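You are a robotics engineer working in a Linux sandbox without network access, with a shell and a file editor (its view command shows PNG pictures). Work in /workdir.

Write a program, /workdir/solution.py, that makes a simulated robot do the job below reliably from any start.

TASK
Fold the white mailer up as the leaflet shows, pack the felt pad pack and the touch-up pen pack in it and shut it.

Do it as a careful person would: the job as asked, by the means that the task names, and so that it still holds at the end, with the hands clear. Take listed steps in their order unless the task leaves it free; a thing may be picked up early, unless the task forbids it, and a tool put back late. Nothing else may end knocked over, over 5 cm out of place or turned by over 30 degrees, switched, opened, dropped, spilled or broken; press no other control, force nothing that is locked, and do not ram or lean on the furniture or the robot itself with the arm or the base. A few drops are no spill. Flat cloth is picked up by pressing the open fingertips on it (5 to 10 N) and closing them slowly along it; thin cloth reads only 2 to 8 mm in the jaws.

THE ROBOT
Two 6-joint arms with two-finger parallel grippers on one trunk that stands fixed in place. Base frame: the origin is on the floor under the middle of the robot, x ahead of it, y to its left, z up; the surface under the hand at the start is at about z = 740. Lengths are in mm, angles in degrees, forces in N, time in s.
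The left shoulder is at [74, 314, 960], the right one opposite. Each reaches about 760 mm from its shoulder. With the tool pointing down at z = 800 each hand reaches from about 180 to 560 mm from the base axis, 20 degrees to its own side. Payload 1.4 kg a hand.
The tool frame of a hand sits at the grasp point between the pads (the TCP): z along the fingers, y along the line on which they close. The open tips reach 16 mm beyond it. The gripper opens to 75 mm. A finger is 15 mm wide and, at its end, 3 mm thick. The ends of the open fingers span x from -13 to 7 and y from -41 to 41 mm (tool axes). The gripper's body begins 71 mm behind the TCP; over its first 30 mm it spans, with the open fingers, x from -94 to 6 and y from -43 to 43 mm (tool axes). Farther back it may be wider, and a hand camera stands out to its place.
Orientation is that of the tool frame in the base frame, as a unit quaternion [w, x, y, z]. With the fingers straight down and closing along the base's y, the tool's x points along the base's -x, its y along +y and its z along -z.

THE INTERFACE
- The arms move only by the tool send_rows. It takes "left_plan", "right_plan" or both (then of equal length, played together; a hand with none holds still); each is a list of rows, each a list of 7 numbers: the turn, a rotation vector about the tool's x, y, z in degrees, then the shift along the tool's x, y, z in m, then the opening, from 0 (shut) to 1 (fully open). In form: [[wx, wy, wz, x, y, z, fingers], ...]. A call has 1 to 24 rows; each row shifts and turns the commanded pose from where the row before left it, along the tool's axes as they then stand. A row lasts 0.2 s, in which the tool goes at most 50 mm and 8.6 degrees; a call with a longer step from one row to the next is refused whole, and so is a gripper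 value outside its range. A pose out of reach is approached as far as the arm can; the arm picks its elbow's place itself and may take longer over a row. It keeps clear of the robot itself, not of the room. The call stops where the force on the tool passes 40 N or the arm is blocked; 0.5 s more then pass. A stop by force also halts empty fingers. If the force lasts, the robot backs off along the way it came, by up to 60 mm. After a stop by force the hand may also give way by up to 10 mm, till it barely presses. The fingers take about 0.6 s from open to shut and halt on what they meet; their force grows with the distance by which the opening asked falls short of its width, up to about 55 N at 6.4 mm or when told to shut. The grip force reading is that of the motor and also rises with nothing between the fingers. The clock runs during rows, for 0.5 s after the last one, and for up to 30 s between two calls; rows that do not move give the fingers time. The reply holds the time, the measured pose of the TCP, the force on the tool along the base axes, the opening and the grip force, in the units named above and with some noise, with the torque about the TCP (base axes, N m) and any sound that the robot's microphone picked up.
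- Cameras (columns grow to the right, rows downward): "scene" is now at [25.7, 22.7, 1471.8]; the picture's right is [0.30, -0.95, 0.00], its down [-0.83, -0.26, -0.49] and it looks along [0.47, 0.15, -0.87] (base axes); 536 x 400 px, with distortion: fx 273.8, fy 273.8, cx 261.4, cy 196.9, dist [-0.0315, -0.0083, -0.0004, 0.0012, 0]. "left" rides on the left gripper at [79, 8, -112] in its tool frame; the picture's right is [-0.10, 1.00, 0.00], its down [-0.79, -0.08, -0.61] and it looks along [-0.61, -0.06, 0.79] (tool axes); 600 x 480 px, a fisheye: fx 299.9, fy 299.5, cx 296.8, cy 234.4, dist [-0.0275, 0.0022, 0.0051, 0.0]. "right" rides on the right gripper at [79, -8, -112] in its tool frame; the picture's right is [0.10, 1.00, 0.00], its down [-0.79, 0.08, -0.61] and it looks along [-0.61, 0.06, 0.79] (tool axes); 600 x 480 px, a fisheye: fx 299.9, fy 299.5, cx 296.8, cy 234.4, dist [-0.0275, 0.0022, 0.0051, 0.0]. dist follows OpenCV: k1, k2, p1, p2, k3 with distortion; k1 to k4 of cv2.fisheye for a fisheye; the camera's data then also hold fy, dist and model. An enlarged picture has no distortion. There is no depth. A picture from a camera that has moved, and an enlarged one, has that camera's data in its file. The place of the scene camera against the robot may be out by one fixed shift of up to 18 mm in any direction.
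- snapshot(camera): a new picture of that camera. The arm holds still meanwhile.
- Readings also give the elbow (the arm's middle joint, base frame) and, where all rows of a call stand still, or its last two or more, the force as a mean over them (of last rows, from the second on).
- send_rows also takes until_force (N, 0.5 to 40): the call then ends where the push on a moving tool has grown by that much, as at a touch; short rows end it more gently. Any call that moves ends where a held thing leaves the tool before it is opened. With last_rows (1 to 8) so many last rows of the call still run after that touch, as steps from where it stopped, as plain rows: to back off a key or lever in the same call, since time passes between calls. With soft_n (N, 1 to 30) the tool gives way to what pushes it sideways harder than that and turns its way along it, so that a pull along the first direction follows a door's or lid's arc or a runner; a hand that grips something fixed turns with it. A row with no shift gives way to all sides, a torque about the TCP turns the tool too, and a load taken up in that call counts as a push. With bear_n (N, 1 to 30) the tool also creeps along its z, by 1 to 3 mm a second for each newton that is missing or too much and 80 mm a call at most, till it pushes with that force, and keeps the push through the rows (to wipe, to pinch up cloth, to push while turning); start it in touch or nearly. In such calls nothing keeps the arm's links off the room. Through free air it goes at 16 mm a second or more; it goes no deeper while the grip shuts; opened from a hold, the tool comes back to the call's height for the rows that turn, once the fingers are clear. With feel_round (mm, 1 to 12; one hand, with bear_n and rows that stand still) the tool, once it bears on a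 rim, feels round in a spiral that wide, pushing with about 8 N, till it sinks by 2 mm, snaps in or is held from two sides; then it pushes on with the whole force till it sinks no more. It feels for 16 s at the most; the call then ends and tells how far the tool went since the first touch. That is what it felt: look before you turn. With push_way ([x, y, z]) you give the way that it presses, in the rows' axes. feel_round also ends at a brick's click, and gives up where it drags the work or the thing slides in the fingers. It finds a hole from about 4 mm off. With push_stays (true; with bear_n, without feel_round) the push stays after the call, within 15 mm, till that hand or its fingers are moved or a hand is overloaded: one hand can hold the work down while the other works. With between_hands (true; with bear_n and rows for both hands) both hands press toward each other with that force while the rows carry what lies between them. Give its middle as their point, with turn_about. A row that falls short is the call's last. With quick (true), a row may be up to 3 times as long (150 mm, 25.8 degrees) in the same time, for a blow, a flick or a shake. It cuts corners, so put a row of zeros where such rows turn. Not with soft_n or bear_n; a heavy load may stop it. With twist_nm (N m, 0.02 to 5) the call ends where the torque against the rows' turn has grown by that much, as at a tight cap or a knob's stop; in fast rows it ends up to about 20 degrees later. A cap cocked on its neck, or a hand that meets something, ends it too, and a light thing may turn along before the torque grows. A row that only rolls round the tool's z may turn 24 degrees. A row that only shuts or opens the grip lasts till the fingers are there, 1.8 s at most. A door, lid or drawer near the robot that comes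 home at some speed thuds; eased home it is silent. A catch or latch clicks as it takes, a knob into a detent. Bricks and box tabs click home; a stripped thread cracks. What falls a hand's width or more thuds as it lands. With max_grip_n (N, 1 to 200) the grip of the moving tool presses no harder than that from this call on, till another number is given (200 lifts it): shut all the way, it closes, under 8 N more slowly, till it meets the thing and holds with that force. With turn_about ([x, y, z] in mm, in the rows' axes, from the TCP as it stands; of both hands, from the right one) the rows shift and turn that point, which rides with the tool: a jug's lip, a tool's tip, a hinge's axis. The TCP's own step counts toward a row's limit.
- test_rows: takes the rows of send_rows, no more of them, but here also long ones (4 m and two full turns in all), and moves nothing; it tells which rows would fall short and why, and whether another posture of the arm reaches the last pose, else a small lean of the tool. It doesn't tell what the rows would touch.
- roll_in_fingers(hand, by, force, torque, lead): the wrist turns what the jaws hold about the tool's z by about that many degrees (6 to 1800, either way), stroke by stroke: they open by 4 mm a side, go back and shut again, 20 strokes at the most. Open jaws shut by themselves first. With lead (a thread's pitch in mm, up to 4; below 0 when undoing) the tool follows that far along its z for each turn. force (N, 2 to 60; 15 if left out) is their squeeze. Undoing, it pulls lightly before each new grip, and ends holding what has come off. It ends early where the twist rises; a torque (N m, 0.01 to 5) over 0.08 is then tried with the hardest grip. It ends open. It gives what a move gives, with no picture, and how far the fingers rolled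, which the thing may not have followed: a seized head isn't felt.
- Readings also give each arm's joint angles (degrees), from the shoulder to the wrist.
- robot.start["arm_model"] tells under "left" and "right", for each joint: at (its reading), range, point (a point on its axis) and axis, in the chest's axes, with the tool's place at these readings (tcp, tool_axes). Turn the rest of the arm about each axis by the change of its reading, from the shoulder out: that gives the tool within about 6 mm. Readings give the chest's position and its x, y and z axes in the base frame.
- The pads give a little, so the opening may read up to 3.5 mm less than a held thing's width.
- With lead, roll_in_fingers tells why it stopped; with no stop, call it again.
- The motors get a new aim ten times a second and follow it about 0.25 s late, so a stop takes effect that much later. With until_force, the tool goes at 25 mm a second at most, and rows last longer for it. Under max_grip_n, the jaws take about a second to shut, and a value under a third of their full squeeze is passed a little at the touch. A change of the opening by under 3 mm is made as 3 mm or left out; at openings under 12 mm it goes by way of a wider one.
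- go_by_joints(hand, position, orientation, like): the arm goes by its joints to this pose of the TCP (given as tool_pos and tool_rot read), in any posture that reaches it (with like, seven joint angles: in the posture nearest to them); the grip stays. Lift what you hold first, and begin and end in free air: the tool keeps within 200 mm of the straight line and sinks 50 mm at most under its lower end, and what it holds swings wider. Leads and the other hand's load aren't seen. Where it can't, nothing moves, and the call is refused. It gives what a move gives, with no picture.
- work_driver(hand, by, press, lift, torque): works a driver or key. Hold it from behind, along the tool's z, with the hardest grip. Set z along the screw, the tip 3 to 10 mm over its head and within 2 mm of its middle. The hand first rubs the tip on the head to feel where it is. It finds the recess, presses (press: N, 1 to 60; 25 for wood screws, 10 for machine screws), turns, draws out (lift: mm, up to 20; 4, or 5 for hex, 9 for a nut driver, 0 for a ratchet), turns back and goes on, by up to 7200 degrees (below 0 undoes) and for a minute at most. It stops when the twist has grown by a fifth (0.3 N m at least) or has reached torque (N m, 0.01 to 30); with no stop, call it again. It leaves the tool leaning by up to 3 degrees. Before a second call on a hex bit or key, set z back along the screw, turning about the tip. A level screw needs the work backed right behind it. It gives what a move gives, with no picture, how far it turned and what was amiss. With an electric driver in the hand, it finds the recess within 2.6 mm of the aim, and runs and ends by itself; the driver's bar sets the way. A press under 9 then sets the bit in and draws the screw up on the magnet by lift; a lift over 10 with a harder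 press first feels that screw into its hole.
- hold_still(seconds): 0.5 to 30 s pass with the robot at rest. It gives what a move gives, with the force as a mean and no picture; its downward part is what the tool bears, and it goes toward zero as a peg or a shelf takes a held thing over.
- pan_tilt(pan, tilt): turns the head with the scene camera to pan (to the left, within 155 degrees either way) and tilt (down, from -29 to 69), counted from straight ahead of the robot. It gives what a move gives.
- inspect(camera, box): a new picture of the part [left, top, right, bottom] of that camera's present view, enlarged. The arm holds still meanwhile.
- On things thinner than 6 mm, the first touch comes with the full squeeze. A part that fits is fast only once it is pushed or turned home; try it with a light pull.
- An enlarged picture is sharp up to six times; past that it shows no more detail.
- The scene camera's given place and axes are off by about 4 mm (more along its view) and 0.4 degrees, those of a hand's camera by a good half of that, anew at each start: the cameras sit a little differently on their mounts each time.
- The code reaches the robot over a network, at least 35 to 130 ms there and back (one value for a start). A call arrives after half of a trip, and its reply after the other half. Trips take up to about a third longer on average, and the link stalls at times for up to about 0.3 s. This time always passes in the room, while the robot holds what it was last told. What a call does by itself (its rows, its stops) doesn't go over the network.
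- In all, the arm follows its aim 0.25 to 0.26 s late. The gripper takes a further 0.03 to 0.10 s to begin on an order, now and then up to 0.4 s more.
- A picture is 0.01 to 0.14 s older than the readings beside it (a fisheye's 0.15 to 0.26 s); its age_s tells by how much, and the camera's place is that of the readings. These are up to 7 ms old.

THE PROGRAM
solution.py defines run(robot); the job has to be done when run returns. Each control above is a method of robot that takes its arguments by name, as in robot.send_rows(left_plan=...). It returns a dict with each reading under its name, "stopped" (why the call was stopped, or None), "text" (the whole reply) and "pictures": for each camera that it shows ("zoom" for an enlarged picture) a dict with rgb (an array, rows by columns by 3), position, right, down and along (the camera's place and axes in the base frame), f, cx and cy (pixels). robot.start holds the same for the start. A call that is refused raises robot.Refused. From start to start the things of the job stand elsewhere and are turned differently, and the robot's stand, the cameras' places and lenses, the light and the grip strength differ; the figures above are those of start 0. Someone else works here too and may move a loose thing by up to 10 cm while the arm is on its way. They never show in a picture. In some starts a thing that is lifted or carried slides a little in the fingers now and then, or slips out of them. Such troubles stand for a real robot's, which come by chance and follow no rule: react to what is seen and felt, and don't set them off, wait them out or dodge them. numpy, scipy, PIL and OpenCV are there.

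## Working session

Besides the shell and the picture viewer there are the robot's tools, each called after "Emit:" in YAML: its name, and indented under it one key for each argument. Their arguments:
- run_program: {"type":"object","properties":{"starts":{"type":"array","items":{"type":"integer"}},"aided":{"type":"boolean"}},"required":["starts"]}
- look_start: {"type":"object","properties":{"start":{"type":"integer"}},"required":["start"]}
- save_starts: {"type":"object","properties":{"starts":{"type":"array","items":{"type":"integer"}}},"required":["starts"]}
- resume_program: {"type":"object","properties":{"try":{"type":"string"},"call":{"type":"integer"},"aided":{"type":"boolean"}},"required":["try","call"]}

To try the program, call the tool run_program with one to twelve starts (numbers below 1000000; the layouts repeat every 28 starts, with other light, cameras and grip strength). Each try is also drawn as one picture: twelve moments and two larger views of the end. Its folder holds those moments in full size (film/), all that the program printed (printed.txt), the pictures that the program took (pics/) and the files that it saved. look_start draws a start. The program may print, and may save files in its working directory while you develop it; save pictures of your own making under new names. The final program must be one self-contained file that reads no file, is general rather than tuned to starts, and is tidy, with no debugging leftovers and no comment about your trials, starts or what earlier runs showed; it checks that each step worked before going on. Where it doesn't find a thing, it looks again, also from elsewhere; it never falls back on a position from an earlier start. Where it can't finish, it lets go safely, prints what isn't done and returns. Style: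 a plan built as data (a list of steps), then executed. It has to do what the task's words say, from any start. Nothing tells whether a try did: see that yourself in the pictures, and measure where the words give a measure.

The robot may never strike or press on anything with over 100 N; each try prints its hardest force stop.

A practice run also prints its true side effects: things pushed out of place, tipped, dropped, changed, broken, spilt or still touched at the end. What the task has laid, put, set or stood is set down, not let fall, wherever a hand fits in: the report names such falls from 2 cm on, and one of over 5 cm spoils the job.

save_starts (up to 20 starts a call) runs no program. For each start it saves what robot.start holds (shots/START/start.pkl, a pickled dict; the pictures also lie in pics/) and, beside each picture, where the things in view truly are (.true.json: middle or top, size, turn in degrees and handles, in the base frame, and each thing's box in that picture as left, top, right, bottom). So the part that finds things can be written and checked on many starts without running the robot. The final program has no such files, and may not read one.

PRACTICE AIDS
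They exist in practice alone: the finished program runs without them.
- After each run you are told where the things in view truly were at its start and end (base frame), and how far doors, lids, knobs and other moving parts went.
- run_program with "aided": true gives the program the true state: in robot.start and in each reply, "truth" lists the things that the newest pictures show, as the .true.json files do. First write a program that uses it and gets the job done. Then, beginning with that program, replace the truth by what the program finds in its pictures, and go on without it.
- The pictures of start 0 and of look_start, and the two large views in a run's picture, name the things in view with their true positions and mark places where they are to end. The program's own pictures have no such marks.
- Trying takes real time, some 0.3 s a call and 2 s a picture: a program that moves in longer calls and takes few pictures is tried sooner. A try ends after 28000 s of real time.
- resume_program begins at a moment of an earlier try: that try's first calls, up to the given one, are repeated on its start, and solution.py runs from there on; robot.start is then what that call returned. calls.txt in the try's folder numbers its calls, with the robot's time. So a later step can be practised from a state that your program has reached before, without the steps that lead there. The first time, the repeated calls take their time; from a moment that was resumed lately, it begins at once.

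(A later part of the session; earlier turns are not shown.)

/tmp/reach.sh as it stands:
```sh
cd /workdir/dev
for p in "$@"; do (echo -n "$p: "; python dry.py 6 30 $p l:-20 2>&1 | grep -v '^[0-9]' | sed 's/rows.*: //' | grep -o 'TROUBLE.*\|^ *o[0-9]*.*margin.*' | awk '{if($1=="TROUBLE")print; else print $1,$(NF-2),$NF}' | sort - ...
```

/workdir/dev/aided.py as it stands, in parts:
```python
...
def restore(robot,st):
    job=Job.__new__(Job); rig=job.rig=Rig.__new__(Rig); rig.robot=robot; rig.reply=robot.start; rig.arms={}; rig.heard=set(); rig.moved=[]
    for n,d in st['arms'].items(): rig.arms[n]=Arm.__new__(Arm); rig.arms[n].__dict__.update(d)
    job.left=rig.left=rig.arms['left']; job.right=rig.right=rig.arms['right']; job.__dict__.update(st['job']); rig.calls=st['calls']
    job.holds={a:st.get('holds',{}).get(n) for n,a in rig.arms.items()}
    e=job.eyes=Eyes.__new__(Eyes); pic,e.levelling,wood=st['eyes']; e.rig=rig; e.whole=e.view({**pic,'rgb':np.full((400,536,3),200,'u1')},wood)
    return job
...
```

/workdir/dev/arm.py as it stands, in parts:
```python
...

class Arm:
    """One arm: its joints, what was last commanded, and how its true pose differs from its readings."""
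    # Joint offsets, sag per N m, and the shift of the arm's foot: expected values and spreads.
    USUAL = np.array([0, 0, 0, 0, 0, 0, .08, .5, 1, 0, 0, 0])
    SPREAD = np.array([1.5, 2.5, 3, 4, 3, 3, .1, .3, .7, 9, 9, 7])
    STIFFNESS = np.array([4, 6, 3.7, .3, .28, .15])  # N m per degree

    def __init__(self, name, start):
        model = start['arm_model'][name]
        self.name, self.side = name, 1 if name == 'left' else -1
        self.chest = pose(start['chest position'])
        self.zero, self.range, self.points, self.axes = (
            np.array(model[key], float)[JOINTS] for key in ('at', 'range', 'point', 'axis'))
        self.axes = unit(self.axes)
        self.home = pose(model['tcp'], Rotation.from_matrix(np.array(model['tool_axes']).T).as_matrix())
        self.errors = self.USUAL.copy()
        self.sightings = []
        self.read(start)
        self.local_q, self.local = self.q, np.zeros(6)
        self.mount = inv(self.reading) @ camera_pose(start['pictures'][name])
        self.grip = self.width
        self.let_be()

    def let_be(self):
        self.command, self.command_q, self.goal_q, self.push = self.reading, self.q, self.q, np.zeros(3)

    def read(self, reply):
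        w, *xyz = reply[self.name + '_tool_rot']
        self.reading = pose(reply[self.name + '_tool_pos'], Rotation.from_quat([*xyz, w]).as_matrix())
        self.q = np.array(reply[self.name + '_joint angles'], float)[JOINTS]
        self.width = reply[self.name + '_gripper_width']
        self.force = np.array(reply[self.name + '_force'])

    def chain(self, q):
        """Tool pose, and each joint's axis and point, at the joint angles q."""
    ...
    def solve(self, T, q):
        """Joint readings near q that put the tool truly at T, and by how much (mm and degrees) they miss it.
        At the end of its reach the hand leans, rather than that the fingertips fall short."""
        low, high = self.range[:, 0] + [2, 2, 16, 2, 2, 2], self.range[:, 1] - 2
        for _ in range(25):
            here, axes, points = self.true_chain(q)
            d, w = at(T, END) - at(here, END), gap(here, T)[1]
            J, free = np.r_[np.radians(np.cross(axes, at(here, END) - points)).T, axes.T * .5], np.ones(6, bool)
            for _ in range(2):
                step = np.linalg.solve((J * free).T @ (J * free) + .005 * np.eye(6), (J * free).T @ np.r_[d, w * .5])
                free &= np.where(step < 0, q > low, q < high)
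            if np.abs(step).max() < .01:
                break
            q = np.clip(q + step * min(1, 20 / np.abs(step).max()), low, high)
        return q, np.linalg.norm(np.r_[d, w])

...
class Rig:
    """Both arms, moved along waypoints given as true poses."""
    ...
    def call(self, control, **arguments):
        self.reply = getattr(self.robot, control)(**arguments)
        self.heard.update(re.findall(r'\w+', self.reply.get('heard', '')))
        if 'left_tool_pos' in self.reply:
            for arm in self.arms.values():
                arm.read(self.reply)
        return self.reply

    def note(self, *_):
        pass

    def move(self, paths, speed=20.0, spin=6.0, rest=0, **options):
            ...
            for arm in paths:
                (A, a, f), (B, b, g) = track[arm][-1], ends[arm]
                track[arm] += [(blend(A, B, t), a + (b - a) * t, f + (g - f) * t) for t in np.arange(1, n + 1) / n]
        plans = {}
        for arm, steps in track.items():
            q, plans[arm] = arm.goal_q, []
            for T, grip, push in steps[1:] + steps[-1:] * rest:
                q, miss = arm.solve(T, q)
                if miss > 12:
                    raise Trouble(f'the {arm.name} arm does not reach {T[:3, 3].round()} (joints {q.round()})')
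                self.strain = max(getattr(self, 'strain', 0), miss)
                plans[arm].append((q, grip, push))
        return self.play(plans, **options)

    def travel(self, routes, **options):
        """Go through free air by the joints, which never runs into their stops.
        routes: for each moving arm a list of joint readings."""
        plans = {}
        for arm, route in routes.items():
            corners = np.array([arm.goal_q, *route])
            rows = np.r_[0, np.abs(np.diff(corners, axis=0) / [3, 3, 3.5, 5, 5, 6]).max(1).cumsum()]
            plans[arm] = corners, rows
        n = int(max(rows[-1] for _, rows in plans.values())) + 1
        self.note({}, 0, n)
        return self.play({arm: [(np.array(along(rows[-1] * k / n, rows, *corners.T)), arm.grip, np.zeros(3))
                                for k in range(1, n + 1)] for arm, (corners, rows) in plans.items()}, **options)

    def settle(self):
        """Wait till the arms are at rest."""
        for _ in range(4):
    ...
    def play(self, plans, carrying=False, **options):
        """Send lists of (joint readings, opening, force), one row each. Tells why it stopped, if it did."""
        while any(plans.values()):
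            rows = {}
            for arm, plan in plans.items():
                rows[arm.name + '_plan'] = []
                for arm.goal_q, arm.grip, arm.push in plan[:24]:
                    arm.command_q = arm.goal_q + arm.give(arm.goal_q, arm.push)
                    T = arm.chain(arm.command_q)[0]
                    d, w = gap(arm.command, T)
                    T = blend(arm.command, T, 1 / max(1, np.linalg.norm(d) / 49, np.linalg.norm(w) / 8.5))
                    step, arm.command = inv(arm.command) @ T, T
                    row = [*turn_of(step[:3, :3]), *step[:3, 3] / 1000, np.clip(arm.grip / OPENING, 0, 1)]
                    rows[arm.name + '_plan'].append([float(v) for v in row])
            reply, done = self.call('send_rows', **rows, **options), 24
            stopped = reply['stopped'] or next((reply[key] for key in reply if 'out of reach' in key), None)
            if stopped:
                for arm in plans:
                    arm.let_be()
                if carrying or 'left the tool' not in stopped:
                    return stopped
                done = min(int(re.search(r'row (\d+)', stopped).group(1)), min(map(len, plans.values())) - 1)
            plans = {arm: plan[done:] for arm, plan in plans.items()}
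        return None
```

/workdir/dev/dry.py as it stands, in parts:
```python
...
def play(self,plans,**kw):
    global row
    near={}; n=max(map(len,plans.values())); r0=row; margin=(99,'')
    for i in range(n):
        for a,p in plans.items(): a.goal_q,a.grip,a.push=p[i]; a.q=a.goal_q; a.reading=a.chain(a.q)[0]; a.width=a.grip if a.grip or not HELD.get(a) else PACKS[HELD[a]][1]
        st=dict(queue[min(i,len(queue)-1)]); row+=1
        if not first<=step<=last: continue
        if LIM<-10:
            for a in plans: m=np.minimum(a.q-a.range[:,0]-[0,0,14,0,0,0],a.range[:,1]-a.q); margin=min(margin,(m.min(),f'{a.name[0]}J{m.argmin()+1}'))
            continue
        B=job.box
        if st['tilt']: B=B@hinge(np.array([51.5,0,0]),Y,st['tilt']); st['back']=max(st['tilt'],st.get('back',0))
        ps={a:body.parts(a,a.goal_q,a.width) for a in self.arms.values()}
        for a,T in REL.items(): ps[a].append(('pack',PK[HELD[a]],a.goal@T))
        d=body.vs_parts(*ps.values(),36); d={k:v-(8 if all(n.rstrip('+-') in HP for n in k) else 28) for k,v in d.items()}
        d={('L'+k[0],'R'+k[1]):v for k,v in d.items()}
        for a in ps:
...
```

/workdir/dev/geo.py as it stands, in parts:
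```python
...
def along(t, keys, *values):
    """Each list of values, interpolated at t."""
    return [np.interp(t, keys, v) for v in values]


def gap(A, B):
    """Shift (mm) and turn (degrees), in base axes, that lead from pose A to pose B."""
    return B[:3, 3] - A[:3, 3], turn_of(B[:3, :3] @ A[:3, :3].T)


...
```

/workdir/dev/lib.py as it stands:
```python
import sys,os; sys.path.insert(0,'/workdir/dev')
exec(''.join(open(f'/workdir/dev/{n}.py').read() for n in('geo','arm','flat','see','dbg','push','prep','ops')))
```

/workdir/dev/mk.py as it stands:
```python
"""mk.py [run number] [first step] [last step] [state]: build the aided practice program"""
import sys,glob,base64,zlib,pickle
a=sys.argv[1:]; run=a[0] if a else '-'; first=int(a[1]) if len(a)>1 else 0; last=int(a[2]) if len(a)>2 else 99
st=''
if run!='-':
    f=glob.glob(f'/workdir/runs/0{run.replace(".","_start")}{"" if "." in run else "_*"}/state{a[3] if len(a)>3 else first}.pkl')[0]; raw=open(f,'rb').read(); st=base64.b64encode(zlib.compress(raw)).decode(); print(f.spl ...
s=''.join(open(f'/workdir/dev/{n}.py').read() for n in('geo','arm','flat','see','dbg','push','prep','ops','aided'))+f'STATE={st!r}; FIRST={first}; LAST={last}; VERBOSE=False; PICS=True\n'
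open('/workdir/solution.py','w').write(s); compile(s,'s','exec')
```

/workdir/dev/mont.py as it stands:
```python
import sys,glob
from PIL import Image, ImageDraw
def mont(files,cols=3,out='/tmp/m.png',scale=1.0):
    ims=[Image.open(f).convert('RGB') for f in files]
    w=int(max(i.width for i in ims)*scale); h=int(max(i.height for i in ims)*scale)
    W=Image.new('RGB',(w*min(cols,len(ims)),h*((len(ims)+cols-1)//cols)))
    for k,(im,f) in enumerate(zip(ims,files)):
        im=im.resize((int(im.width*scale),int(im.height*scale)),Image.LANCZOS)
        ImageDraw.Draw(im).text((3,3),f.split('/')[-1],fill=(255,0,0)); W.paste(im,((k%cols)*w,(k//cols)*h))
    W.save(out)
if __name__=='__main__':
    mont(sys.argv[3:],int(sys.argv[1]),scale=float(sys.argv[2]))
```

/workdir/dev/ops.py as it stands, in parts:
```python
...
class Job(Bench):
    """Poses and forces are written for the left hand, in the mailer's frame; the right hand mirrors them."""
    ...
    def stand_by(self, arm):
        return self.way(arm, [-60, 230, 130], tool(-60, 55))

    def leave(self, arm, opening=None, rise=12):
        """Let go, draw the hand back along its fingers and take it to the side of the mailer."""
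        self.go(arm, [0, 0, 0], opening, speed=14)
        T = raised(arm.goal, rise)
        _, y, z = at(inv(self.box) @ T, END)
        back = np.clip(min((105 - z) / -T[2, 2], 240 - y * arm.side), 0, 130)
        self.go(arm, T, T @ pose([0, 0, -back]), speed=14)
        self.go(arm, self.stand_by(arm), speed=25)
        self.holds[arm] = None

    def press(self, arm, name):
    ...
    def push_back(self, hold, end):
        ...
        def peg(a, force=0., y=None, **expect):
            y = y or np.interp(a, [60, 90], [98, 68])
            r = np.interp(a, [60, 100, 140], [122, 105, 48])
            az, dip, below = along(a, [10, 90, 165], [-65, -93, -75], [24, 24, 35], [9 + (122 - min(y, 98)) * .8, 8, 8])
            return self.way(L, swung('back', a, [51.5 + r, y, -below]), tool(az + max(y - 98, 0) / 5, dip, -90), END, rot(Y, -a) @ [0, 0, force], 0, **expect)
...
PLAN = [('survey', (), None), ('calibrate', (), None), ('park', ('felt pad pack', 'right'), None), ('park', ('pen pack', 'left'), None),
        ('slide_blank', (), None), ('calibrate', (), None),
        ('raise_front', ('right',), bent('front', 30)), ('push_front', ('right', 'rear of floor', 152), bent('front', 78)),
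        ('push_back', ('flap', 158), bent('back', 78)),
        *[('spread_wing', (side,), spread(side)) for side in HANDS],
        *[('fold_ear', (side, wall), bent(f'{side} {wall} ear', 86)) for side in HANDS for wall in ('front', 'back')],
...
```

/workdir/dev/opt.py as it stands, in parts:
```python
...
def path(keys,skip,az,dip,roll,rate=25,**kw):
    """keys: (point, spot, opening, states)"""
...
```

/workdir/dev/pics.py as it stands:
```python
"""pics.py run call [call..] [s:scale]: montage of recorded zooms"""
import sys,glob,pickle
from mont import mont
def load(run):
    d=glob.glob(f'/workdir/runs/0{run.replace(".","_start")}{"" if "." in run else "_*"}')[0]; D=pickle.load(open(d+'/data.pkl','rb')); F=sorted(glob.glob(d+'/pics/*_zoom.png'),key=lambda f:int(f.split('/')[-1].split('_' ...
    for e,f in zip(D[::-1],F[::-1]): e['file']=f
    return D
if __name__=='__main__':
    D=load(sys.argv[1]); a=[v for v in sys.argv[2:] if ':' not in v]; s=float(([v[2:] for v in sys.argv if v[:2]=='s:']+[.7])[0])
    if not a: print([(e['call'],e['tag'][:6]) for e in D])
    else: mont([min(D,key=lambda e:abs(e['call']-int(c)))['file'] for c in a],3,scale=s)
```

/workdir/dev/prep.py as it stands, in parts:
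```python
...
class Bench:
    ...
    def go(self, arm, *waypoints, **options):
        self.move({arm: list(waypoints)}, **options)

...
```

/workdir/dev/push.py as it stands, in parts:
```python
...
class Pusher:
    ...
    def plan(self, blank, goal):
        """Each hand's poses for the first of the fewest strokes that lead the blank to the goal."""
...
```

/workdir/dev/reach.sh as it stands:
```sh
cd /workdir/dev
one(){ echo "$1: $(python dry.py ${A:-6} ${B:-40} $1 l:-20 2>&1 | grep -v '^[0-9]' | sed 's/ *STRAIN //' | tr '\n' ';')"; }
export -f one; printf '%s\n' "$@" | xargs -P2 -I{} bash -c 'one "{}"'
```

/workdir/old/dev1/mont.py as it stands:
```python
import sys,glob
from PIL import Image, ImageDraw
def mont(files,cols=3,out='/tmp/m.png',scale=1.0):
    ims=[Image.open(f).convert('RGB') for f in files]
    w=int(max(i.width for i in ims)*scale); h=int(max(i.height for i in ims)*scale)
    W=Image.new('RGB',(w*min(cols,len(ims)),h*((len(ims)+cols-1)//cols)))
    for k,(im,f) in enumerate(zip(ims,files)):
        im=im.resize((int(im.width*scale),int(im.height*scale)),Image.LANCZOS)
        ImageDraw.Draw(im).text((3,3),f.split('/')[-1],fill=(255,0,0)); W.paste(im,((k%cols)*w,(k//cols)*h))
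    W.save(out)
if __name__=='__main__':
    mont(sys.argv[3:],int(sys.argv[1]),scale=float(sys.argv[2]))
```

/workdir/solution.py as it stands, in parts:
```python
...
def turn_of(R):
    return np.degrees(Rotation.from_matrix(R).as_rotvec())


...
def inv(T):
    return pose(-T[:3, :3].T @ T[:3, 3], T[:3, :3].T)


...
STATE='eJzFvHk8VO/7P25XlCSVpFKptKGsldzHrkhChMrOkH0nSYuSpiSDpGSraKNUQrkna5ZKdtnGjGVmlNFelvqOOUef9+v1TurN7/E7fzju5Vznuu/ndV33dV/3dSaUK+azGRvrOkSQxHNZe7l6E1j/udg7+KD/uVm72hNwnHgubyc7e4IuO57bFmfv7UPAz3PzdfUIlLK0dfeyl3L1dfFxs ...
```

```bash
cd /workdir/dev; sed -i 's/r = np.interp(a, \[60, 100, 140\], \[122, 105, 48\])/r = np.interp(a, [60, 100, 140], [110, 105, 48])/' ops.py; python dry.py 6 10 434 60 0 l:5; B=20 bash reach.sh "455 95 -6" "460 15 -6"; python mk.py 68 6 9
```

```text
6 raise_front ('right',) row 20
   o139 rows 176-187: Rfinger+/front:5@182 
7 push_front ('right', 'rear of floor', 152) row 290
8 push_back ('flap', 158) row 365
   o174 rows 437-465: Lfinger-/left wing:-7@444 Ltip+/back:-3@463 
   o177 rows 466-468: Ltip+/back:-3@466 Lfinger+/left wing:4@466 
   o180 rows 469-487: Lfinger+/left wing:2@478 
9 spread_wing ('left',) row 507
   o191 rows 517-526: Ltip+/left wing:-3@524 
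   o192 rows 527-536: Ltip+/left wing:-3@527 
   o194 rows 537-539: Ltip+/left wing:-3@538 
   o195 rows 540-542: Ltip+/left wing:-3@540 
10 spread_wing ('right',) row 551
   o191 rows 608-617: Rtip-/right wing:-3@615 
   o192 rows 618-627: Rtip-/right wing:-3@622 
   o194 rows 628-630: Rtip-/right wing:-3@629 
   o195 rows 631-633: Rtip-/right wing:-3@631 
455 95 -6: o172 lJ3 3;o174 lJ3 8;TROUBLE the left arm does not reach [547. 179. 851.] (joints [ -4.  84.  18.  86.  17. -20.]) ['ops180', 'prep47', 'prep42'];
460 15 -6: o174 lJ3 4;o180 lJ3 4;o190 lJ4 3;o192 lJ4 4;o172 lJ3 3;o174 lJ3 3;o180 lJ3 4;
068_start10 call 212
```

```bash
cd /workdir/dev; python dry.py 8 8 434 60 0 l:5 p:440,444,448 >/dev/null; cp /tmp/m.png /tmp/m1.png; sed -i 's/\[110, 105, 48\]/[122, 105, 48]/' ops.py; python dry.py 8 8 434 60 0 l:5;  sed -i 's/\[122, 105, 48\]/[110, 105, 48]/' ops.py
```

```text
8 push_back ('flap', 158) row 365
   o174 rows 438-470: Lfinger-/left wing:-6@443 Ltip+/back:-3@468 
   o177 rows 471-473: Ltip+/back:-3@471 Lfinger+/left wing:4@471 
   o180 rows 474-494: Lfinger+/left wing:2@483 
```

View /tmp/m1.png

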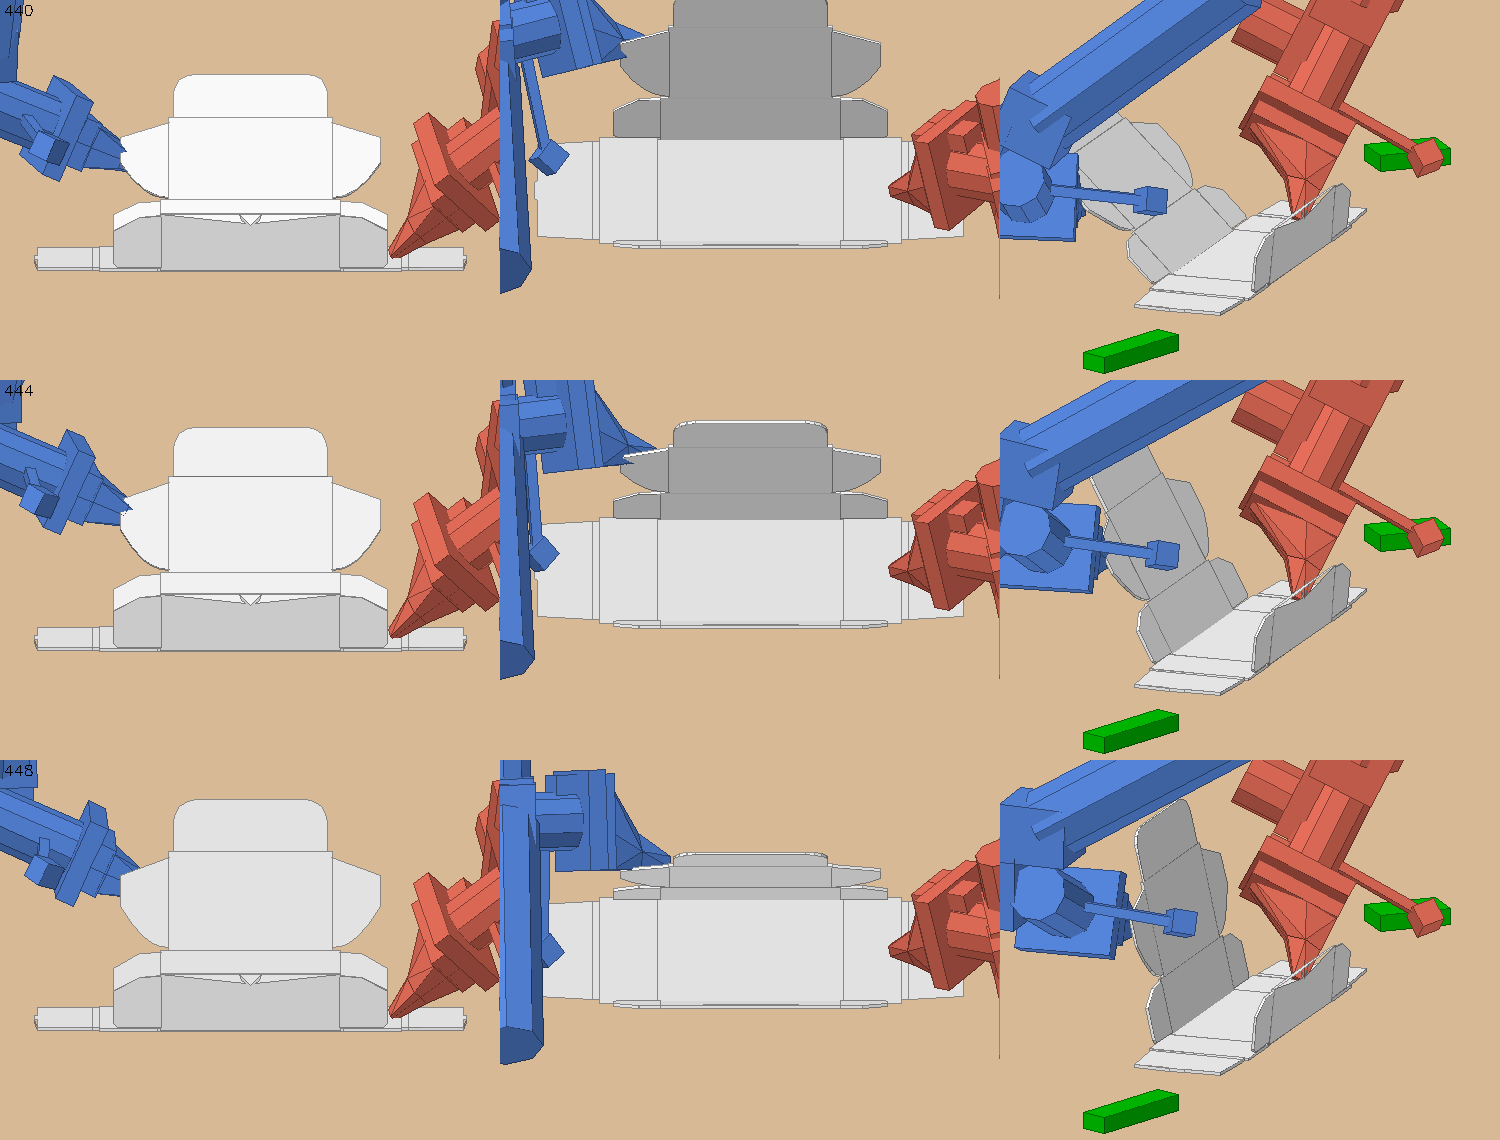

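```bash
cd /workdir/dev; python mk.py 68 6
```

```text
068_start10 call 212
```

Emit:
resume_program:
  try: "068_start10"
  call: 212
  aided: true

```text
start 10: the program ran to its end; ended at 429 s after 60 calls; force stops 0; side effects: ck box right side is still touched; picture: runs/078_start10/film.png
truly, at the start (base frame, mm): white mailer middle [428.0, 120.0, 741.0], turned 158.0 degrees; felt pad pack middle [365.0, -318.0, 748.0], turned -48.0 degrees; white mailer inside top [426.0, 116.0, 743.0], turned 158.0 degrees; touch-up pen pack middle [378.0, 398.0, 748.0], turned 151.0 degrees; white mailer tuck flap middle [339.0, -97.0, 741.0], turned to -0.0 degrees (shut 90.0, open 0.0); white mailer lid middle [367.0, -27.0, 741.0], turned to -0.0 degrees (shut 90.0, open 0.0); white mailer right lid wing middle [272.0, 12.0, 741.0], turned to 0.0 degrees (shut 90.0, open 0.0); white mailer left lid wing middle [462.0, -67.0, 741.0], turned to 0.0 degrees (shut 90.0, open 0.0); white mailer right front ear middle [354.0, 236.0, 741.0], turned to -0.0 degrees (shut 90.0, open 0.0); white mailer back wall middle [397.0, 46.0, 741.0], turned to -0.0 degrees (shut 90.0, open 0.0); white mailer right outer wall middle [315.0, 167.0, 741.0], turned to -0.0 degrees (shut 90.0, open 0.0); white mailer right wall top middle [285.0, 179.0, 741.0], turned to -0.0 degrees (shut 90.0, open 0.0); white mailer right inner wall middle [256.0, 191.0, 741.0], turned to -0.0 degrees (shut 90.0, open 0.0); white mailer right back ear middle [294.0, 90.0, 741.0], turned to 0.0 degrees (shut 90.0, open 0.0); white mailer front wall middle [458.0, 194.0, 741.0], turned to 0.0 degrees (shut 90.0, open 0.0); white mailer left back ear middle [502.0, 4.0,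 741.0], turned to 0.0 degrees (shut 90.0, open 0.0)
truly, at the end (base frame, mm): white mailer middle [455.0, 80.0, 742.0], turned -87.0 degrees; felt pad pack middle [365.0, -318.0, 748.0], turned -48.0 degrees; white mailer inside top [459.0, 80.0, 743.0], turned -87.0 degrees; touch-up pen pack middle [427.0, 481.0, 748.0], turned 151.0 degrees; white mailer right wall top middle [463.0, -74.0, 742.0], turned to 1.5 degrees (shut 90.0, open 0.0); white mailer right inner wall middle [464.0, -106.0, 742.0], turned to 0.0 degrees (shut 90.0, open 0.0); white mailer right outer wall middle [461.0, -42.0, 741.0], turned to -0.0 degrees (shut 90.0, open 0.0); white mailer right front ear middle [403.0, -34.0, 769.0], turned to -10.6 degrees (shut 90.0, open 0.0); white mailer left lid wing middle [505.0, 186.0, 850.0], turned to 1.4 degrees (shut 90.0, open 0.0); white mailer right back ear middle [518.0, -29.0, 769.0], turned to -11.7 degrees (shut 90.0, open 0.0); white mailer left back ear middle [507.0, 195.0, 769.0], turned to -11.7 degrees (shut 90.0, open 0.0); white mailer right lid wing middle [516.0, -20.0, 850.0], turned to 0.2 degrees (shut 90.0, open 0.0); white mailer lid middle [511.0, 83.0, 849.0], turned to 1.5 degrees (shut 90.0, open 0.0); white mailer left wall top middle [448.0, 235.0, 742.0], turned to -0.0 degrees (shut 90.0, open 0.0); white mailer left outer wall middle [450.0, 203.0, 742.0], turned to 0.0 degrees (shut 90.0, open 0.0); white mailer left inner wall middle [447.0, 266.0, 742.0], turned to -0.0 degrees (shut 90.0, open 0.0)
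truly, parts that move: white mailer tuck flap turns from 90 (shut) to 0 (open) degrees: -0 at the start, -0 to -0 on the way, 0 at the end; white mailer lid turns from 90 (shut) to 0 (open) degrees: -0 at the start, -0 to 4 on the way, 1.5 at the end; white mailer right lid wing turns from 90 (shut) to 0 (open) degrees: 0 at the start, 0 to 0.2 on the way, 0.2 at the end; white mailer left lid wing turns from 90 (shut) to 0 (open) degrees: 0 at the start, 0 to 1.5 on the way, 1.4 at the end; white mailer right front ear turns from 90 (shut) to 0 (open) degrees: -0 at the start, -23.3 to -0 on the way, -10.6 at the end; white mailer back wall turns from 90 (shut) to 0 (open) degrees: -0 at the start, -0 to 146.8 on the way, 87.3 at the end; white mailer right outer wall turns from 90 (shut) to 0 (open) degrees: -0 at the start, -0 to 0.5 on the way, -0 at the end; white mailer right wall top turns from 90 (shut) to 0 (open) degrees: -0 at the start, -0 to 1.5 on the way, 1.5 at the end
TROUBLE 8 push_back row 4 (row 4: the arm can't take that pose from this posture; short by 5.0 mm and 0.0 degrees)
end call 272 front=86 back=38 lfe=-11 rfe=-11
```

```bash
cd /workdir/dev; cat ../runs/078*/log.txt | cut -c1-170; python pics.py 78; tail -5 ../runs/078*/calls.txt | cut -c1-300
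```

```text
== 6 raise_front ('right',) call 212 try 0
  sight right True [-0.  -1.2 -0.6] [-0.2 -0.1 -0.2]
  217 held: @453,79,742 y1 t0 | l[ 97 -10  -4]w0
  look [442.3  84.2] 0.9 
  222 V: back=24 front=6 @458,79,763 t24 | r[-51 -43  75]w75
  224 off: back=6 @454,79,747 t6 | r[-81 -39  31]w75
  225 in:  | r[-80 -49  21]w56
  228 pinch: back=54 @475,80,784 t55 | r[-27 -49 118]w2
  230 V: back=83 front=5 @499,80,793 t83 | r[ 42 -48 141]w2
  237 up: back=38 front=104 @457,81,742 y2 t0 | r[-37 -48  38]w3
  239 held: @457,80,741 | l[18 52 -1]w0
  look [446.1  84.7] 1.6 front=104 back=38
  look [446.5  84.7] 1.7 front=59 back=38
== 7 push_front ('right', 'rear of floor', 152) call 245 try 0
  249 front: front=143 lfe=-18 rfe=-18 | r[  7 -54  30]w40
  250 front: front=145 lfe=-23 rfe=-23 | r[  8 -53  29]w40
  look [446.5  84.7] 1.7 front=86 back=38 lfe=-11 rfe=-11
== 8 push_back ('flap', 158) call 255 try 0
  257 held: front=86 lfe=-11 rfe=-11 | r[  -3 -143   -2]w0
  look [446.5  84.7] 1.8 front=86 back=38 lfe=-11 rfe=-11
  263 under: @457,80,742 | l[163  99  22]w0
  266 back: back=139 lbe=-5 rbe=-5 @457,80,741 | l[15 64 36]w0
  268 back: back=147 lbe=-25 rbe=-25 | l[10 65 30]w0
    271 {'left hand out of reach, approached as far as the arm can': "row 4 (row 4: the arm can't take that pose from this posture; short by 5.0 mm an"} None
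TROUBLE row 4 (row 4: the arm can't take that pose from this posture; short by 5.0 mm and 0.0 degrees)
  272 end: lbe=-12 rbe=-12 @455,80,742 y3 | l[114 126 101]w0
[(218, 'look'), (222, 'V'), (224, 'off'), (228, 'pinch'), (230, 'V'), (237, 'up'), (240, 'look'), (245, 'look'), (249, 'front'), (255, 'look'), (261, 'look'), (266, 'back'), (272, 'end')]
268 422.2 s hold_still
269 426.6 s send_rows
270 427.6 s send_rows
271 429.0 s send_rows
272 429.1 s inspect
```

```bash
cd /workdir/dev; cat > /tmp/j.py <<'E'
import sys; sys.path.insert(0,'/workdir/dev')
from lib import *
exec(open('/workdir/dev/aided.py').read().split('def dump')[0].split('DATA=[]')[0]+'def dump'+open('/workdir/dev/aided.py').read().split('def dump')[1])
import glob
st=pickle.load(open(glob.glob(f'/workdir/runs/0{sys.argv[1]}*/state{sys.argv[2]}.pkl')[0],'rb'))
class R: start={}
job=restore(R,st); Job.log=lambda *a,**k:None; Job.look=lambda s:None; Rig.call=lambda *a,**k:{}
CALLS=[]
def play(self,plans,**k):
    CALLS.append(plans)
    for a,p in plans.items(): a.goal_q,a.grip,a.push=p[-1]; a.q=a.goal_q; a.reading=a.chain(a.q)[0]
Rig.play=play
name,args,_=PLAN[int(sys.argv[2])]; getattr(job,name)(*[job.rig.arms.get(a,a) for a in args])
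for c in CALLS[-int(sys.argv[3]):]:
    for a,p in c.items():
        print(a.name)
        for q,_,_ in p[-8:] if c is not CALLS[-1] else p[:8]: print('  ',q.round(),a.chain(q)[0][:3,3].round())
E
python /tmp/j.py 78 8 3
```

```text
left
   [-7. 76. 38. 61. 22.  8.] [568. 201. 845.]
   [-7. 76. 38. 61. 22.  8.] [568. 201. 845.]
left
   [-7. 76. 38. 61. 22.  8.] [568. 201. 845.]
   [-8. 77. 34. 66. 22.  5.] [567. 213. 851.]
   [-9. 79. 28. 72. 22.  2.] [565. 224. 856.]
   [-10.  83.  20.  80.  22.  -1.] [563. 235. 861.]
left
   [-11.  75.  33.  76.  25.  -7.] [551. 241. 863.]
   [-11.  69.  42.  74.  28. -13.] [538. 247. 865.]
   [-11.  64.  50.  71.  30. -19.] [525. 253. 867.]
   [-11.  58.  58.  69.  33. -24.] [512. 259. 869.]
   [-12.  53.  65.  66.  36. -28.] [500. 264. 870.]
   [-12.  48.  71.  63.  38. -33.] [487. 270. 872.]
   [-12.  43.  78.  61.  41. -37.] [474. 276. 874.]
   [-12.  39.  84.  58.  43. -41.] [461. 282. 876.]
```

```bash
cd /workdir/dev; cat > /tmp/k.py <<'E'
import sys; sys.path.insert(0,'/workdir/dev')
from lib import *
import glob
for f in sorted(glob.glob('/workdir/runs/07[578]*/state*.pkl'))[::3]:
    st=pickle.load(open(f,'rb'))
    for n,d in st['arms'].items():
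        a=Arm.__new__(Arm); a.__dict__.update(d); dd,w=gap(a.chain(a.q)[0],a.reading); print(f[14:17],f[-11:-4],n[0],a.q.round(),dd,w.round(1))
E
python /tmp/k.py | head -14; ls ../runs/078*/; grep -n "out of reach\|can't take" -r ../runs/0[67]*/log.txt | cut -c1-200
```

```text
075 state10 l [-14.  12. 115.  43.  55. -69.] [ 0.1  0.3 -0.2] [0.  0.  0.1]
075 state10 r [ 14.  50. 102.   1.  42.   1.] [ 0.  -0.5  0. ] [ 0.  -0.1 -0.1]
075 state13 l [-14.  12. 115.  43.  54. -68.] [ 0.  -0.4 -0. ] [ 0.   0.1 -0.1]
075 state13 r [ 39.  50.  91.   7.  76. -18.] [0.4 0.1 0. ] [-0.  -0.1  0.1]
075 state16 l [ 20.  38. 114.   2.  65. -34.] [-0.4 -0.2 -0.3] [ 0.1  0.1 -0.1]
075 state16 r [ 16.   8. 120.  24.  65. -38.] [-0.  -0.5 -0.4] [ 0.  -0.1 -0.1]
075 state19 l [ 20.  37. 116.  -0.  66. -32.] [-0.2  0.1 -0.1] [ 0.1  0.1 -0.1]
075 state19 r [ 15.  10. 119.  26.  64. -41.] [-0.2 -0.  -0.2] [-0.   0.  -0.1]
075 state22 l [ -4.  22. 100.  58.  68. -88.] [-0.4 -0.  -0.6] [0.1 0.  0. ]
075 state22 r [-27.   2. 109.  70.  88. -27.] [0.1 0.2 0. ] [ 0.   0.1 -0. ]
075 state25 l [  0.  48.  83.  44.  24. -80.] [ 0.4  0.6 -0.4] [ 0.1 -0.   0.1]
075 state25 r [ 20.  25. 130. -28.  47. -40.] [-0.  -0.3 -0.1] [ 0. -0. -0.]
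075 /state9 l [-14.  12. 115.  43.  54. -68.] [0.3 0.2 0. ] [ 0.1 -0.   0. ]
075 /state9 r [ 14.  50. 102.   0.  42.   1.] [-0.4 -0.4 -0.2] [-0.1 -0.  -0. ]
calls.txt
data.pkl
film
film.png
log.txt
pics
printed.txt
solution.py
state6.pkl
state7.pkl
state8.pkl
../runs/063_start10/log.txt:71:    119 {'stops so far': '2, the hardest at 40 N', 'left hand out of reach, approached as far as the arm can': "row 4 (row 4: the arm would meet the robot's body; short 
../runs/063_start10/log.txt:73:    120 {'stops so far': '2, the hardest at 40 N', 'left hand out of reach, approached as far as the arm can': "row 1 (row 1: the arm would meet the robot's body; short 
../runs/064_start10/log.txt:2:    68 {'right hand out of reach, approached as far as the arm can': "row 2 (row 2: the arm would meet the robot's body; short by 6.0 mm and 0.0 degre"} None
../runs/065_start10/log.txt:5:    76 {'left hand out of reach, approached as far as the arm can': "row 2 (row 2: the arm would meet the robot's body; short by 6.0 mm and 0.0 degre"} None
../runs/078_start10/log.txt:24:    271 {'left hand out of reach, approached as far as the arm can': "row 4 (row 4: the arm can't take that pose from this posture; short by 5.0 mm an"} None
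../runs/078_start10/log.txt:25:TROUBLE row 4 (row 4: the arm can't take that pose from this posture; short by 5.0 mm and 0.0 degrees)
```

```bash
cd /workdir/dev; cat > /tmp/e.py <<'E'
def run(robot):
    job=restore(robot,pickle.loads(zlib.decompress(base64.b64decode(STATE)))); a=job.left; a.read(robot.start); print(a.q)
    r=robot.go_by_joints(hand='left',position=[450,300,950],orientation=[0,0,1,0]); a.read(r); q0=a.q.copy(); print(q0)
    def test(qs,tag):
        T=a.reading; rows=[]
        for q in qs:
            N=a.chain(np.array(q,float))[0]; s=inv(T)@N; T=N; rows.append([float(v) for v in(*turn_of(s[:3,:3]),*s[:3,3]/1000,0)])
        r=robot.test_rows(left_plan=rows); print(tag,[str(r[k])[:150] for k in r if 'short' in k])
    for j,vals,base in ((2,range(40,2,-2),[-8,60,40,40,60,0]),(2,range(40,2,-2),[-8,77,40,66,22,5]),(3,range(70,89),[-8,60,60,70,22,5]),(4,range(20,1,-1),[-8,60,60,40,22,5]),(1,range(76,96),[-8,77,40,66,22,5])):
        lead=list(np.linspace(q0,base,5)[1:]); test(lead+[base[:j]+[v]+base[j+1:] for v in vals],f'j{j} from {vals[0]} at row 5 step {vals.step}')
    test(list(np.linspace(q0,[-7,76,38,61,22,8],5)[1:])+[[-8,77,34,66,22,5],[-9,79,28,72,22,2],[-10,83,20,80,22,-1]],'same')
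E
python mk.py 78 8; cat /tmp/e.py >> ../solution.py
```

```text
078_start10 call 255
```

Emit:
resume_program:
  try: "068_start10"
  call: 212
  aided: true

```text
start 10: the program ran to its end; ended at 248 s after 7 calls; force stops 0; side effects: none; picture: runs/079_start10/film.png
truly, at the start (base frame, mm): white mailer middle [428.0, 120.0, 741.0], turned 158.0 degrees; felt pad pack middle [365.0, -318.0, 748.0], turned -48.0 degrees; white mailer inside top [426.0, 116.0, 743.0], turned 158.0 degrees; touch-up pen pack middle [378.0, 398.0, 748.0], turned 151.0 degrees; white mailer tuck flap middle [339.0, -97.0, 741.0], turned to -0.0 degrees (shut 90.0, open 0.0); white mailer lid middle [367.0, -27.0, 741.0], turned to -0.0 degrees (shut 90.0, open 0.0); white mailer right lid wing middle [272.0, 12.0, 741.0], turned to 0.0 degrees (shut 90.0, open 0.0); white mailer left lid wing middle [462.0, -67.0, 741.0], turned to 0.0 degrees (shut 90.0, open 0.0); white mailer right front ear middle [354.0, 236.0, 741.0], turned to -0.0 degrees (shut 90.0, open 0.0); white mailer back wall middle [397.0, 46.0, 741.0], turned to -0.0 degrees (shut 90.0, open 0.0); white mailer right outer wall middle [315.0, 167.0, 741.0], turned to -0.0 degrees (shut 90.0, open 0.0); white mailer right wall top middle [285.0, 179.0, 741.0], turned to -0.0 degrees (shut 90.0, open 0.0); white mailer right inner wall middle [256.0, 191.0, 741.0], turned to -0.0 degrees (shut 90.0, open 0.0); white mailer right back ear middle [294.0, 90.0, 741.0], turned to 0.0 degrees (shut 90.0, open 0.0); white mailer front wall middle [458.0, 194.0, 741.0], turned to 0.0 degrees (shut 90.0, open 0.0); white mailer left back ear middle [502.0, 4.0, 741.0], turned to 0.0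 degrees (shut 90.0, open 0.0)
truly, at the end (base frame, mm): white mailer middle [453.0, 79.0, 742.0], turned -89.0 degrees; felt pad pack middle [365.0, -318.0, 748.0], turned -48.0 degrees; white mailer inside top [457.0, 80.0, 743.0], turned -89.0 degrees; touch-up pen pack middle [427.0, 481.0, 748.0], turned 151.0 degrees; white mailer left inner wall middle [449.0, 266.0, 742.0], turned to 0.0 degrees (shut 90.0, open 0.0); white mailer left wall top middle [450.0, 234.0, 742.0], turned to -0.0 degrees (shut 90.0, open 0.0); white mailer left outer wall middle [451.0, 202.0, 742.0], turned to 0.0 degrees (shut 90.0, open 0.0); white mailer left back ear middle [530.0, 194.0, 742.0], turned to 0.0 degrees (shut 90.0, open 0.0); white mailer left front ear middle [372.0, 190.0, 742.0], turned to 0.0 degrees (shut 90.0, open 0.0); white mailer left lid wing middle [611.0, 186.0, 742.0], turned to 0.0 degrees (shut 90.0, open 0.0); white mailer back wall middle [534.0, 81.0, 741.0], turned to -0.0 degrees (shut 90.0, open 0.0); white mailer front wall middle [373.0, 78.0, 742.0], turned to -0.0 degrees (shut 90.0, open 0.0); white mailer lid middle [613.0, 83.0, 741.0], turned to 0.0 degrees (shut 90.0, open 0.0); white mailer tuck flap middle [688.0, 84.0, 742.0], turned to 0.0 degrees (shut 90.0, open 0.0); white mailer right back ear middle [535.0, -31.0, 742.0], turned to 0.0 degrees (shut 90.0, open 0.0); white mailer right front ear middle [377.0, -35.0, 742.0], turned to 0.0 degrees (shut 90.0, open 0.0)
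truly, parts that move: white mailer tuck flap turns from 90 (shut) to 0 (open) degrees: -0 at the start, -0 to -0 on the way, 0 at the end; white mailer lid turns from 90 (shut) to 0 (open) degrees: -0 at the start, -0 to -0 on the way, 0 at the end; white mailer right lid wing turns from 90 (shut) to 0 (open) degrees: 0 at the start, 0 to 0 on the way, 0 at the end; white mailer left lid wing turns from 90 (shut) to 0 (open) degrees: 0 at the start, 0 to 0 on the way, 0 at the end; white mailer right front ear turns from 90 (shut) to 0 (open) degrees: -0 at the start, -0 to -0 on the way, 0 at the end; white mailer back wall turns from 90 (shut) to 0 (open) degrees: -0 at the start, -0 to -0 on the way, -0 at the end; white mailer right outer wall turns from 90 (shut) to 0 (open) degrees: -0 at the start, -0 to -0 on the way, -0 at the end; white mailer right wall top turns from 90 (shut) to 0 (open) degrees: -0 at the start, -0 to -0 on the way, -0 at the end
[-26.8   2.1 109.5  69.9  87.9 -24.6]
[ 0.  38.  60.5 81.3 89.8  0. ]
j2 from 40 at row 5 step -2 []
j2 from 40 at row 5 step -2 []
j3 from 70 at row 5 step 1 []
j4 from 20 at row 5 step -1 []
j1 from 76 at row 5 step 1 []
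same []
```

```bash
cd /workdir/dev; cat > /tmp/k.py <<'E'
import sys; sys.path.insert(0,'/workdir/dev')
from lib import *
import glob
for run,ks in (('068',(1,2,4,5,6)),('078',(7,8)),('077',(22,23,24))):
  for k in ks:
    st=pickle.load(open(glob.glob(f'/workdir/runs/{run}*/state{k}.pkl')[0],'rb')); out=''
    for n,d in st['arms'].items():
        a=Arm.__new__(Arm); a.__dict__.update(d); dd,w=gap(a.command,a.reading); out+=f' {n[0]} {dd} {w} dq {a.q-a.command_q}' if not a.push.any() else ''
    print(run,k,out)
E
python /tmp/k.py
```

```text
Traceback (most recent call last):
  File "/tmp/k.py", line 6, in <module>
    st=pickle.load(open(glob.glob(f'/workdir/runs/{run}*/state{k}.pkl')[0],'rb')); out=''
                        ~~~~~~~~~~~~~~~~~~~~~~~~~~~~~~~~~~~~~~~~~~~~~~~^^^
IndexError: list index out of range
```

```bash
cd /workdir/dev; sed -i "s/(('068',(1,2,4,5,6))/(('067',(1,2,4)),('068',(5,6))/" /tmp/k.py; sed -i "s/    st=pickle.load/    if not glob.glob(f'\/workdir\/runs\/{run}*\/state{k}.pkl'): continue\n    st=pickle.load/" /tmp/k.py; python /tmp/k.py
```

```text
067 4  l [ 1.6 -0.2 -1.1] [ 0.2 -0.1 -0.4] dq [ 0.4  0.1  0.  -0.4  0.2 -0.1] r [-0.2  0.4 -0.6] [-0.  -0.   0.2] dq [ 0.1 -0.1  0.3 -0.1  0.   0. ]
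068 6  l [ 1.4  0.1 -1.9] [-0.4 -0.1 -0.4] dq [-0.   0.4  0.  -0.3 -0.3 -0.4] r [-1.   1.3 -0.4] [ 0.   0.  -0.1] dq [ 0.2 -0.2  0.3  0.1  0.   0.3]
078 7  r [-0.3  0.5  0. ] [-0.3 -0.1 -0. ] dq [ 0.3 -0.1  0.  -0.1  0.4  0.2]
078 8  r [0.4 0.5 0.5] [-0.2 -0.1  0.1] dq [ 0.2  0.  -0.2  0.2  0.2  0. ]
077 22  l [ 1.5  1.8 -0.8] [-0.2  0.1  0.3] dq [-0.3  0.5 -0.5  0.2 -0.2 -0.1] r [2.  1.4 1.3] [-0.1  0.1  0.4] dq [ 0.6  0.2 -0.5  0.3  0.1  0.3]
077 23  l [ 1.7  1.7 -1. ] [-0.3 -0.3 -0.5] dq [-0.2  0.4 -0.3 -0.2 -0.3 -0.7] r [ 1.   1.4 -2.2] [-0.1  0.4 -0.1] dq [ 0.2  0.8 -0.7  0.2  0.1  0.3]
077 24  l [ 1.3 -0.5  0.1] [-0.  0.  0.] dq [ 0.1  0.2 -0.3  0.1  0.   0.2] r [ 1.1  1.3 -1.8] [-0.1  0.4 -0.1] dq [ 0.2  0.7 -0.7  0.2  0.1  0.3]
```

```bash
cd /workdir/dev; python - <<'E'
s=open('arm.py').read()
s=s.replace("[2, 2, 16, 2, 2, 2]","[2, 2, 24, 2, 8, 2]").replace("if miss > 12:","if miss > 16:")
s=s.replace("        self.grip = self.width\n        self.let_be()","        self.grip, self.astray = self.width, False\n        self.let_be()")
a=s.index("            reply, done = self.call('send_rows'")
s=s[:a]+'''            reply, done = self.call('send_rows', **rows, **options), 24
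            stopped = reply['stopped']
            for arm in plans:
                short = any(key.startswith(arm.name) and 'out of reach' in key for key in reply)
                if stopped or short:
                    arm.let_be()
                    arm.astray = short or arm.astray and not stopped
            if stopped:
                if carrying or 'left the tool' not in stopped:
                    return stopped
                done = min(int(re.search(r'row (\\d+)', stopped).group(1)), min(map(len, plans.values())) - 1)
            plans = {arm: plan[done:] for arm, plan in plans.items()}
        return None

    def anchor(self, arm):
        """After a row fell short the commanded pose is not known exactly; in free air, name it anew."""
        if arm.astray:
            x, y, z, w = Rotation.from_matrix(arm.command[:3, :3]).as_quat()
            self.call('go_by_joints', hand=arm.name, position=arm.command[:3, 3].tolist(), orientation=[w, x, y, z],
                      like=np.insert(arm.q, 2, 0).tolist())
            arm.astray = False
'''
s=s.replace("""        self.note({}, 0, n)
        return self.play({arm: [(np.array(along(rows[-1] * k / n, rows, *corners.T)), arm.grip, np.zeros(3))
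                                for k in range(1, n + 1)] for arm, (corners, rows) in plans.items()}, **options)""","""        self.note({}, 0, n)
        stopped = self.play({arm: [(np.array(along(rows[-1] * k / n, rows, *corners.T)), arm.grip, np.zeros(3))
                                   for k in range(1, n + 1)] for arm, (corners, rows) in plans.items()}, **options)
        for arm in routes:
            self.anchor(arm)
        return stopped""")
s=s.replace("class Arm:\n","class Arm:\n",1).replace("    STIFFNESS = np.array([4, 6, 3.7, .3, .28, .15])  # N m per degree\n","    STIFFNESS = np.array([4, 6, 3.7, .3, .28, .15])  # N m per degree\n    astray = False\n")
open('arm.py','w').write(s)
s=open('ops.py').read()
s=s.replace("        self.go(arm, self.stand_by(arm), speed=25)\n","        self.go(arm, self.stand_by(arm), speed=25)\n        self.rig.anchor(arm)\n")
open('ops.py','w').write(s)
s=open('dry.py').read().replace("[0,0,14,0,0,0]","[0,0,22,0,6,0]"); open('dry.py','w').write(s)
E
bash reach.sh "434 85 0" "450 90 -4" "450 90 4" "434 20 0" "455 15 -4" "455 15 4"; python mk.py 78 8
```

```text
450 90 -4: o175 lJ3 4;o181 lJ3 12;o182 lJ3 2;o173 lJ3 4;o175 lJ3 6;o181 lJ3 13;o182 lJ3 2;
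434 85 0: 
434 20 0: 
450 90 4: o191 rJ3 4;o193 rJ3 7;
455 15 -4: o193 lJ4 2;
455 15 4: o193 rJ3 3;
078_start10 call 255
```

Emit:
resume_program:
  try: "078_start10"
  call: 255
  aided: true

```text
start 10: the program ran to its end; ended at 962 s after 298 calls; force stops 0; side effects: none; picture: runs/080_start10/film.png
truly, at the start (base frame, mm): white mailer middle [428.0, 120.0, 741.0], turned 158.0 degrees; felt pad pack middle [365.0, -318.0, 748.0], turned -48.0 degrees; white mailer inside top [426.0, 116.0, 743.0], turned 158.0 degrees; touch-up pen pack middle [378.0, 398.0, 748.0], turned 151.0 degrees; white mailer tuck flap middle [339.0, -97.0, 741.0], turned to -0.0 degrees (shut 90.0, open 0.0); white mailer lid middle [367.0, -27.0, 741.0], turned to -0.0 degrees (shut 90.0, open 0.0); white mailer right lid wing middle [272.0, 12.0, 741.0], turned to 0.0 degrees (shut 90.0, open 0.0); white mailer left lid wing middle [462.0, -67.0, 741.0], turned to 0.0 degrees (shut 90.0, open 0.0); white mailer right front ear middle [354.0, 236.0, 741.0], turned to -0.0 degrees (shut 90.0, open 0.0); white mailer back wall middle [397.0, 46.0, 741.0], turned to -0.0 degrees (shut 90.0, open 0.0); white mailer right outer wall middle [315.0, 167.0, 741.0], turned to -0.0 degrees (shut 90.0, open 0.0); white mailer right wall top middle [285.0, 179.0, 741.0], turned to -0.0 degrees (shut 90.0, open 0.0); white mailer right inner wall middle [256.0, 191.0, 741.0], turned to -0.0 degrees (shut 90.0, open 0.0); white mailer right back ear middle [294.0, 90.0, 741.0], turned to 0.0 degrees (shut 90.0, open 0.0); white mailer front wall middle [458.0, 194.0, 741.0], turned to 0.0 degrees (shut 90.0, open 0.0); white mailer left back ear middle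 [502.0, 4.0, 741.0], turned to 0.0 degrees (shut 90.0, open 0.0)
truly, at the end (base frame, mm): white mailer middle [448.0, 83.0, 741.0], turned -81.0 degrees; felt pad pack middle [473.0, 60.0, 751.0], turned 99.0 degrees; touch-up pen pack middle [421.0, 84.0, 751.0], turned 95.0 degrees; white mailer left wall top middle [434.0, 172.0, 800.0], turned to 82.2 degrees (shut 90.0, open 0.0); white mailer right wall top middle [462.0, -6.0, 800.0], turned to 80.3 degrees (shut 90.0, open 0.0); white mailer left front ear middle [405.0, 168.0, 769.0], turned to 89.4 degrees (shut 90.0, open 0.0); white mailer right front ear middle [433.0, -11.0, 769.0], turned to 89.4 degrees (shut 90.0, open 0.0); white mailer left outer wall middle [434.0, 175.0, 771.0], turned to 89.6 degrees (shut 90.0, open 0.0); white mailer right outer wall middle [462.0, -9.0, 771.0], turned to 89.6 degrees (shut 90.0, open 0.0); white mailer left inner wall middle [435.0, 168.0, 772.0], turned to 97.1 degrees (shut 90.0, open 0.0); white mailer right inner wall middle [461.0, -2.0, 772.0], turned to 98.9 degrees (shut 90.0, open 0.0); white mailer left lid wing middle [436.0, 162.0, 777.0], turned to 96.9 degrees (shut 90.0, open 0.0); white mailer right lid wing middle [461.0, 4.0, 777.0], turned to 96.1 degrees (shut 90.0, open 0.0); white mailer lid middle [448.0, 83.0, 798.0], turned to 90.3 degrees (shut 90.0, open 0.0); white mailer tuck flap middle [400.0, 76.0, 771.0], turned to 89.3 degrees (shut 90.0, open 0.0); white mailer front wall middle [397.0, 75.0, 770.0], turned to 89.2 degrees (shut 90.0, open 0.0)
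truly, parts that move: white mailer tuck flap turns from 90 (shut) to 0 (open) degrees: -0 at the start, -0 to 161.7 on the way, 89.3 at the end; white mailer lid turns from 90 (shut) to 0 (open) degrees: -0 at the start, -3.2 to 91.4 on the way, 90.3 at the end; white mailer right lid wing turns from 90 (shut) to 0 (open) degrees: 0 at the start, 0 to 163.4 on the way, 96.1 at the end; white mailer left lid wing turns from 90 (shut) to 0 (open) degrees: 0 at the start, -0.5 to 165.7 on the way, 96.9 at the end; white mailer right front ear turns from 90 (shut) to 0 (open) degrees: -0 at the start, -23.3 to 172 on the way, 89.4 at the end; white mailer back wall turns from 90 (shut) to 0 (open) degrees: -0 at the start, -0 to 146.8 on the way, 91.2 at the end; white mailer right outer wall turns from 90 (shut) to 0 (open) degrees: -0 at the start, -0 to 90.6 on the way, 89.6 at the end; white mailer right wall top turns from 90 (shut) to 0 (open) degrees: -0 at the start, -0 to 98.4 on the way, 80.3 at the end
again 19 lift_flap ('left',)
end call 553 front=89 back=91 lid=90 tuck=89 lfe=89 lbe=89 lw=97 lo=90 lt=82 li=97 rfe=89 rbe=89 rw=96 ro=90 rt=80 ri=99
```

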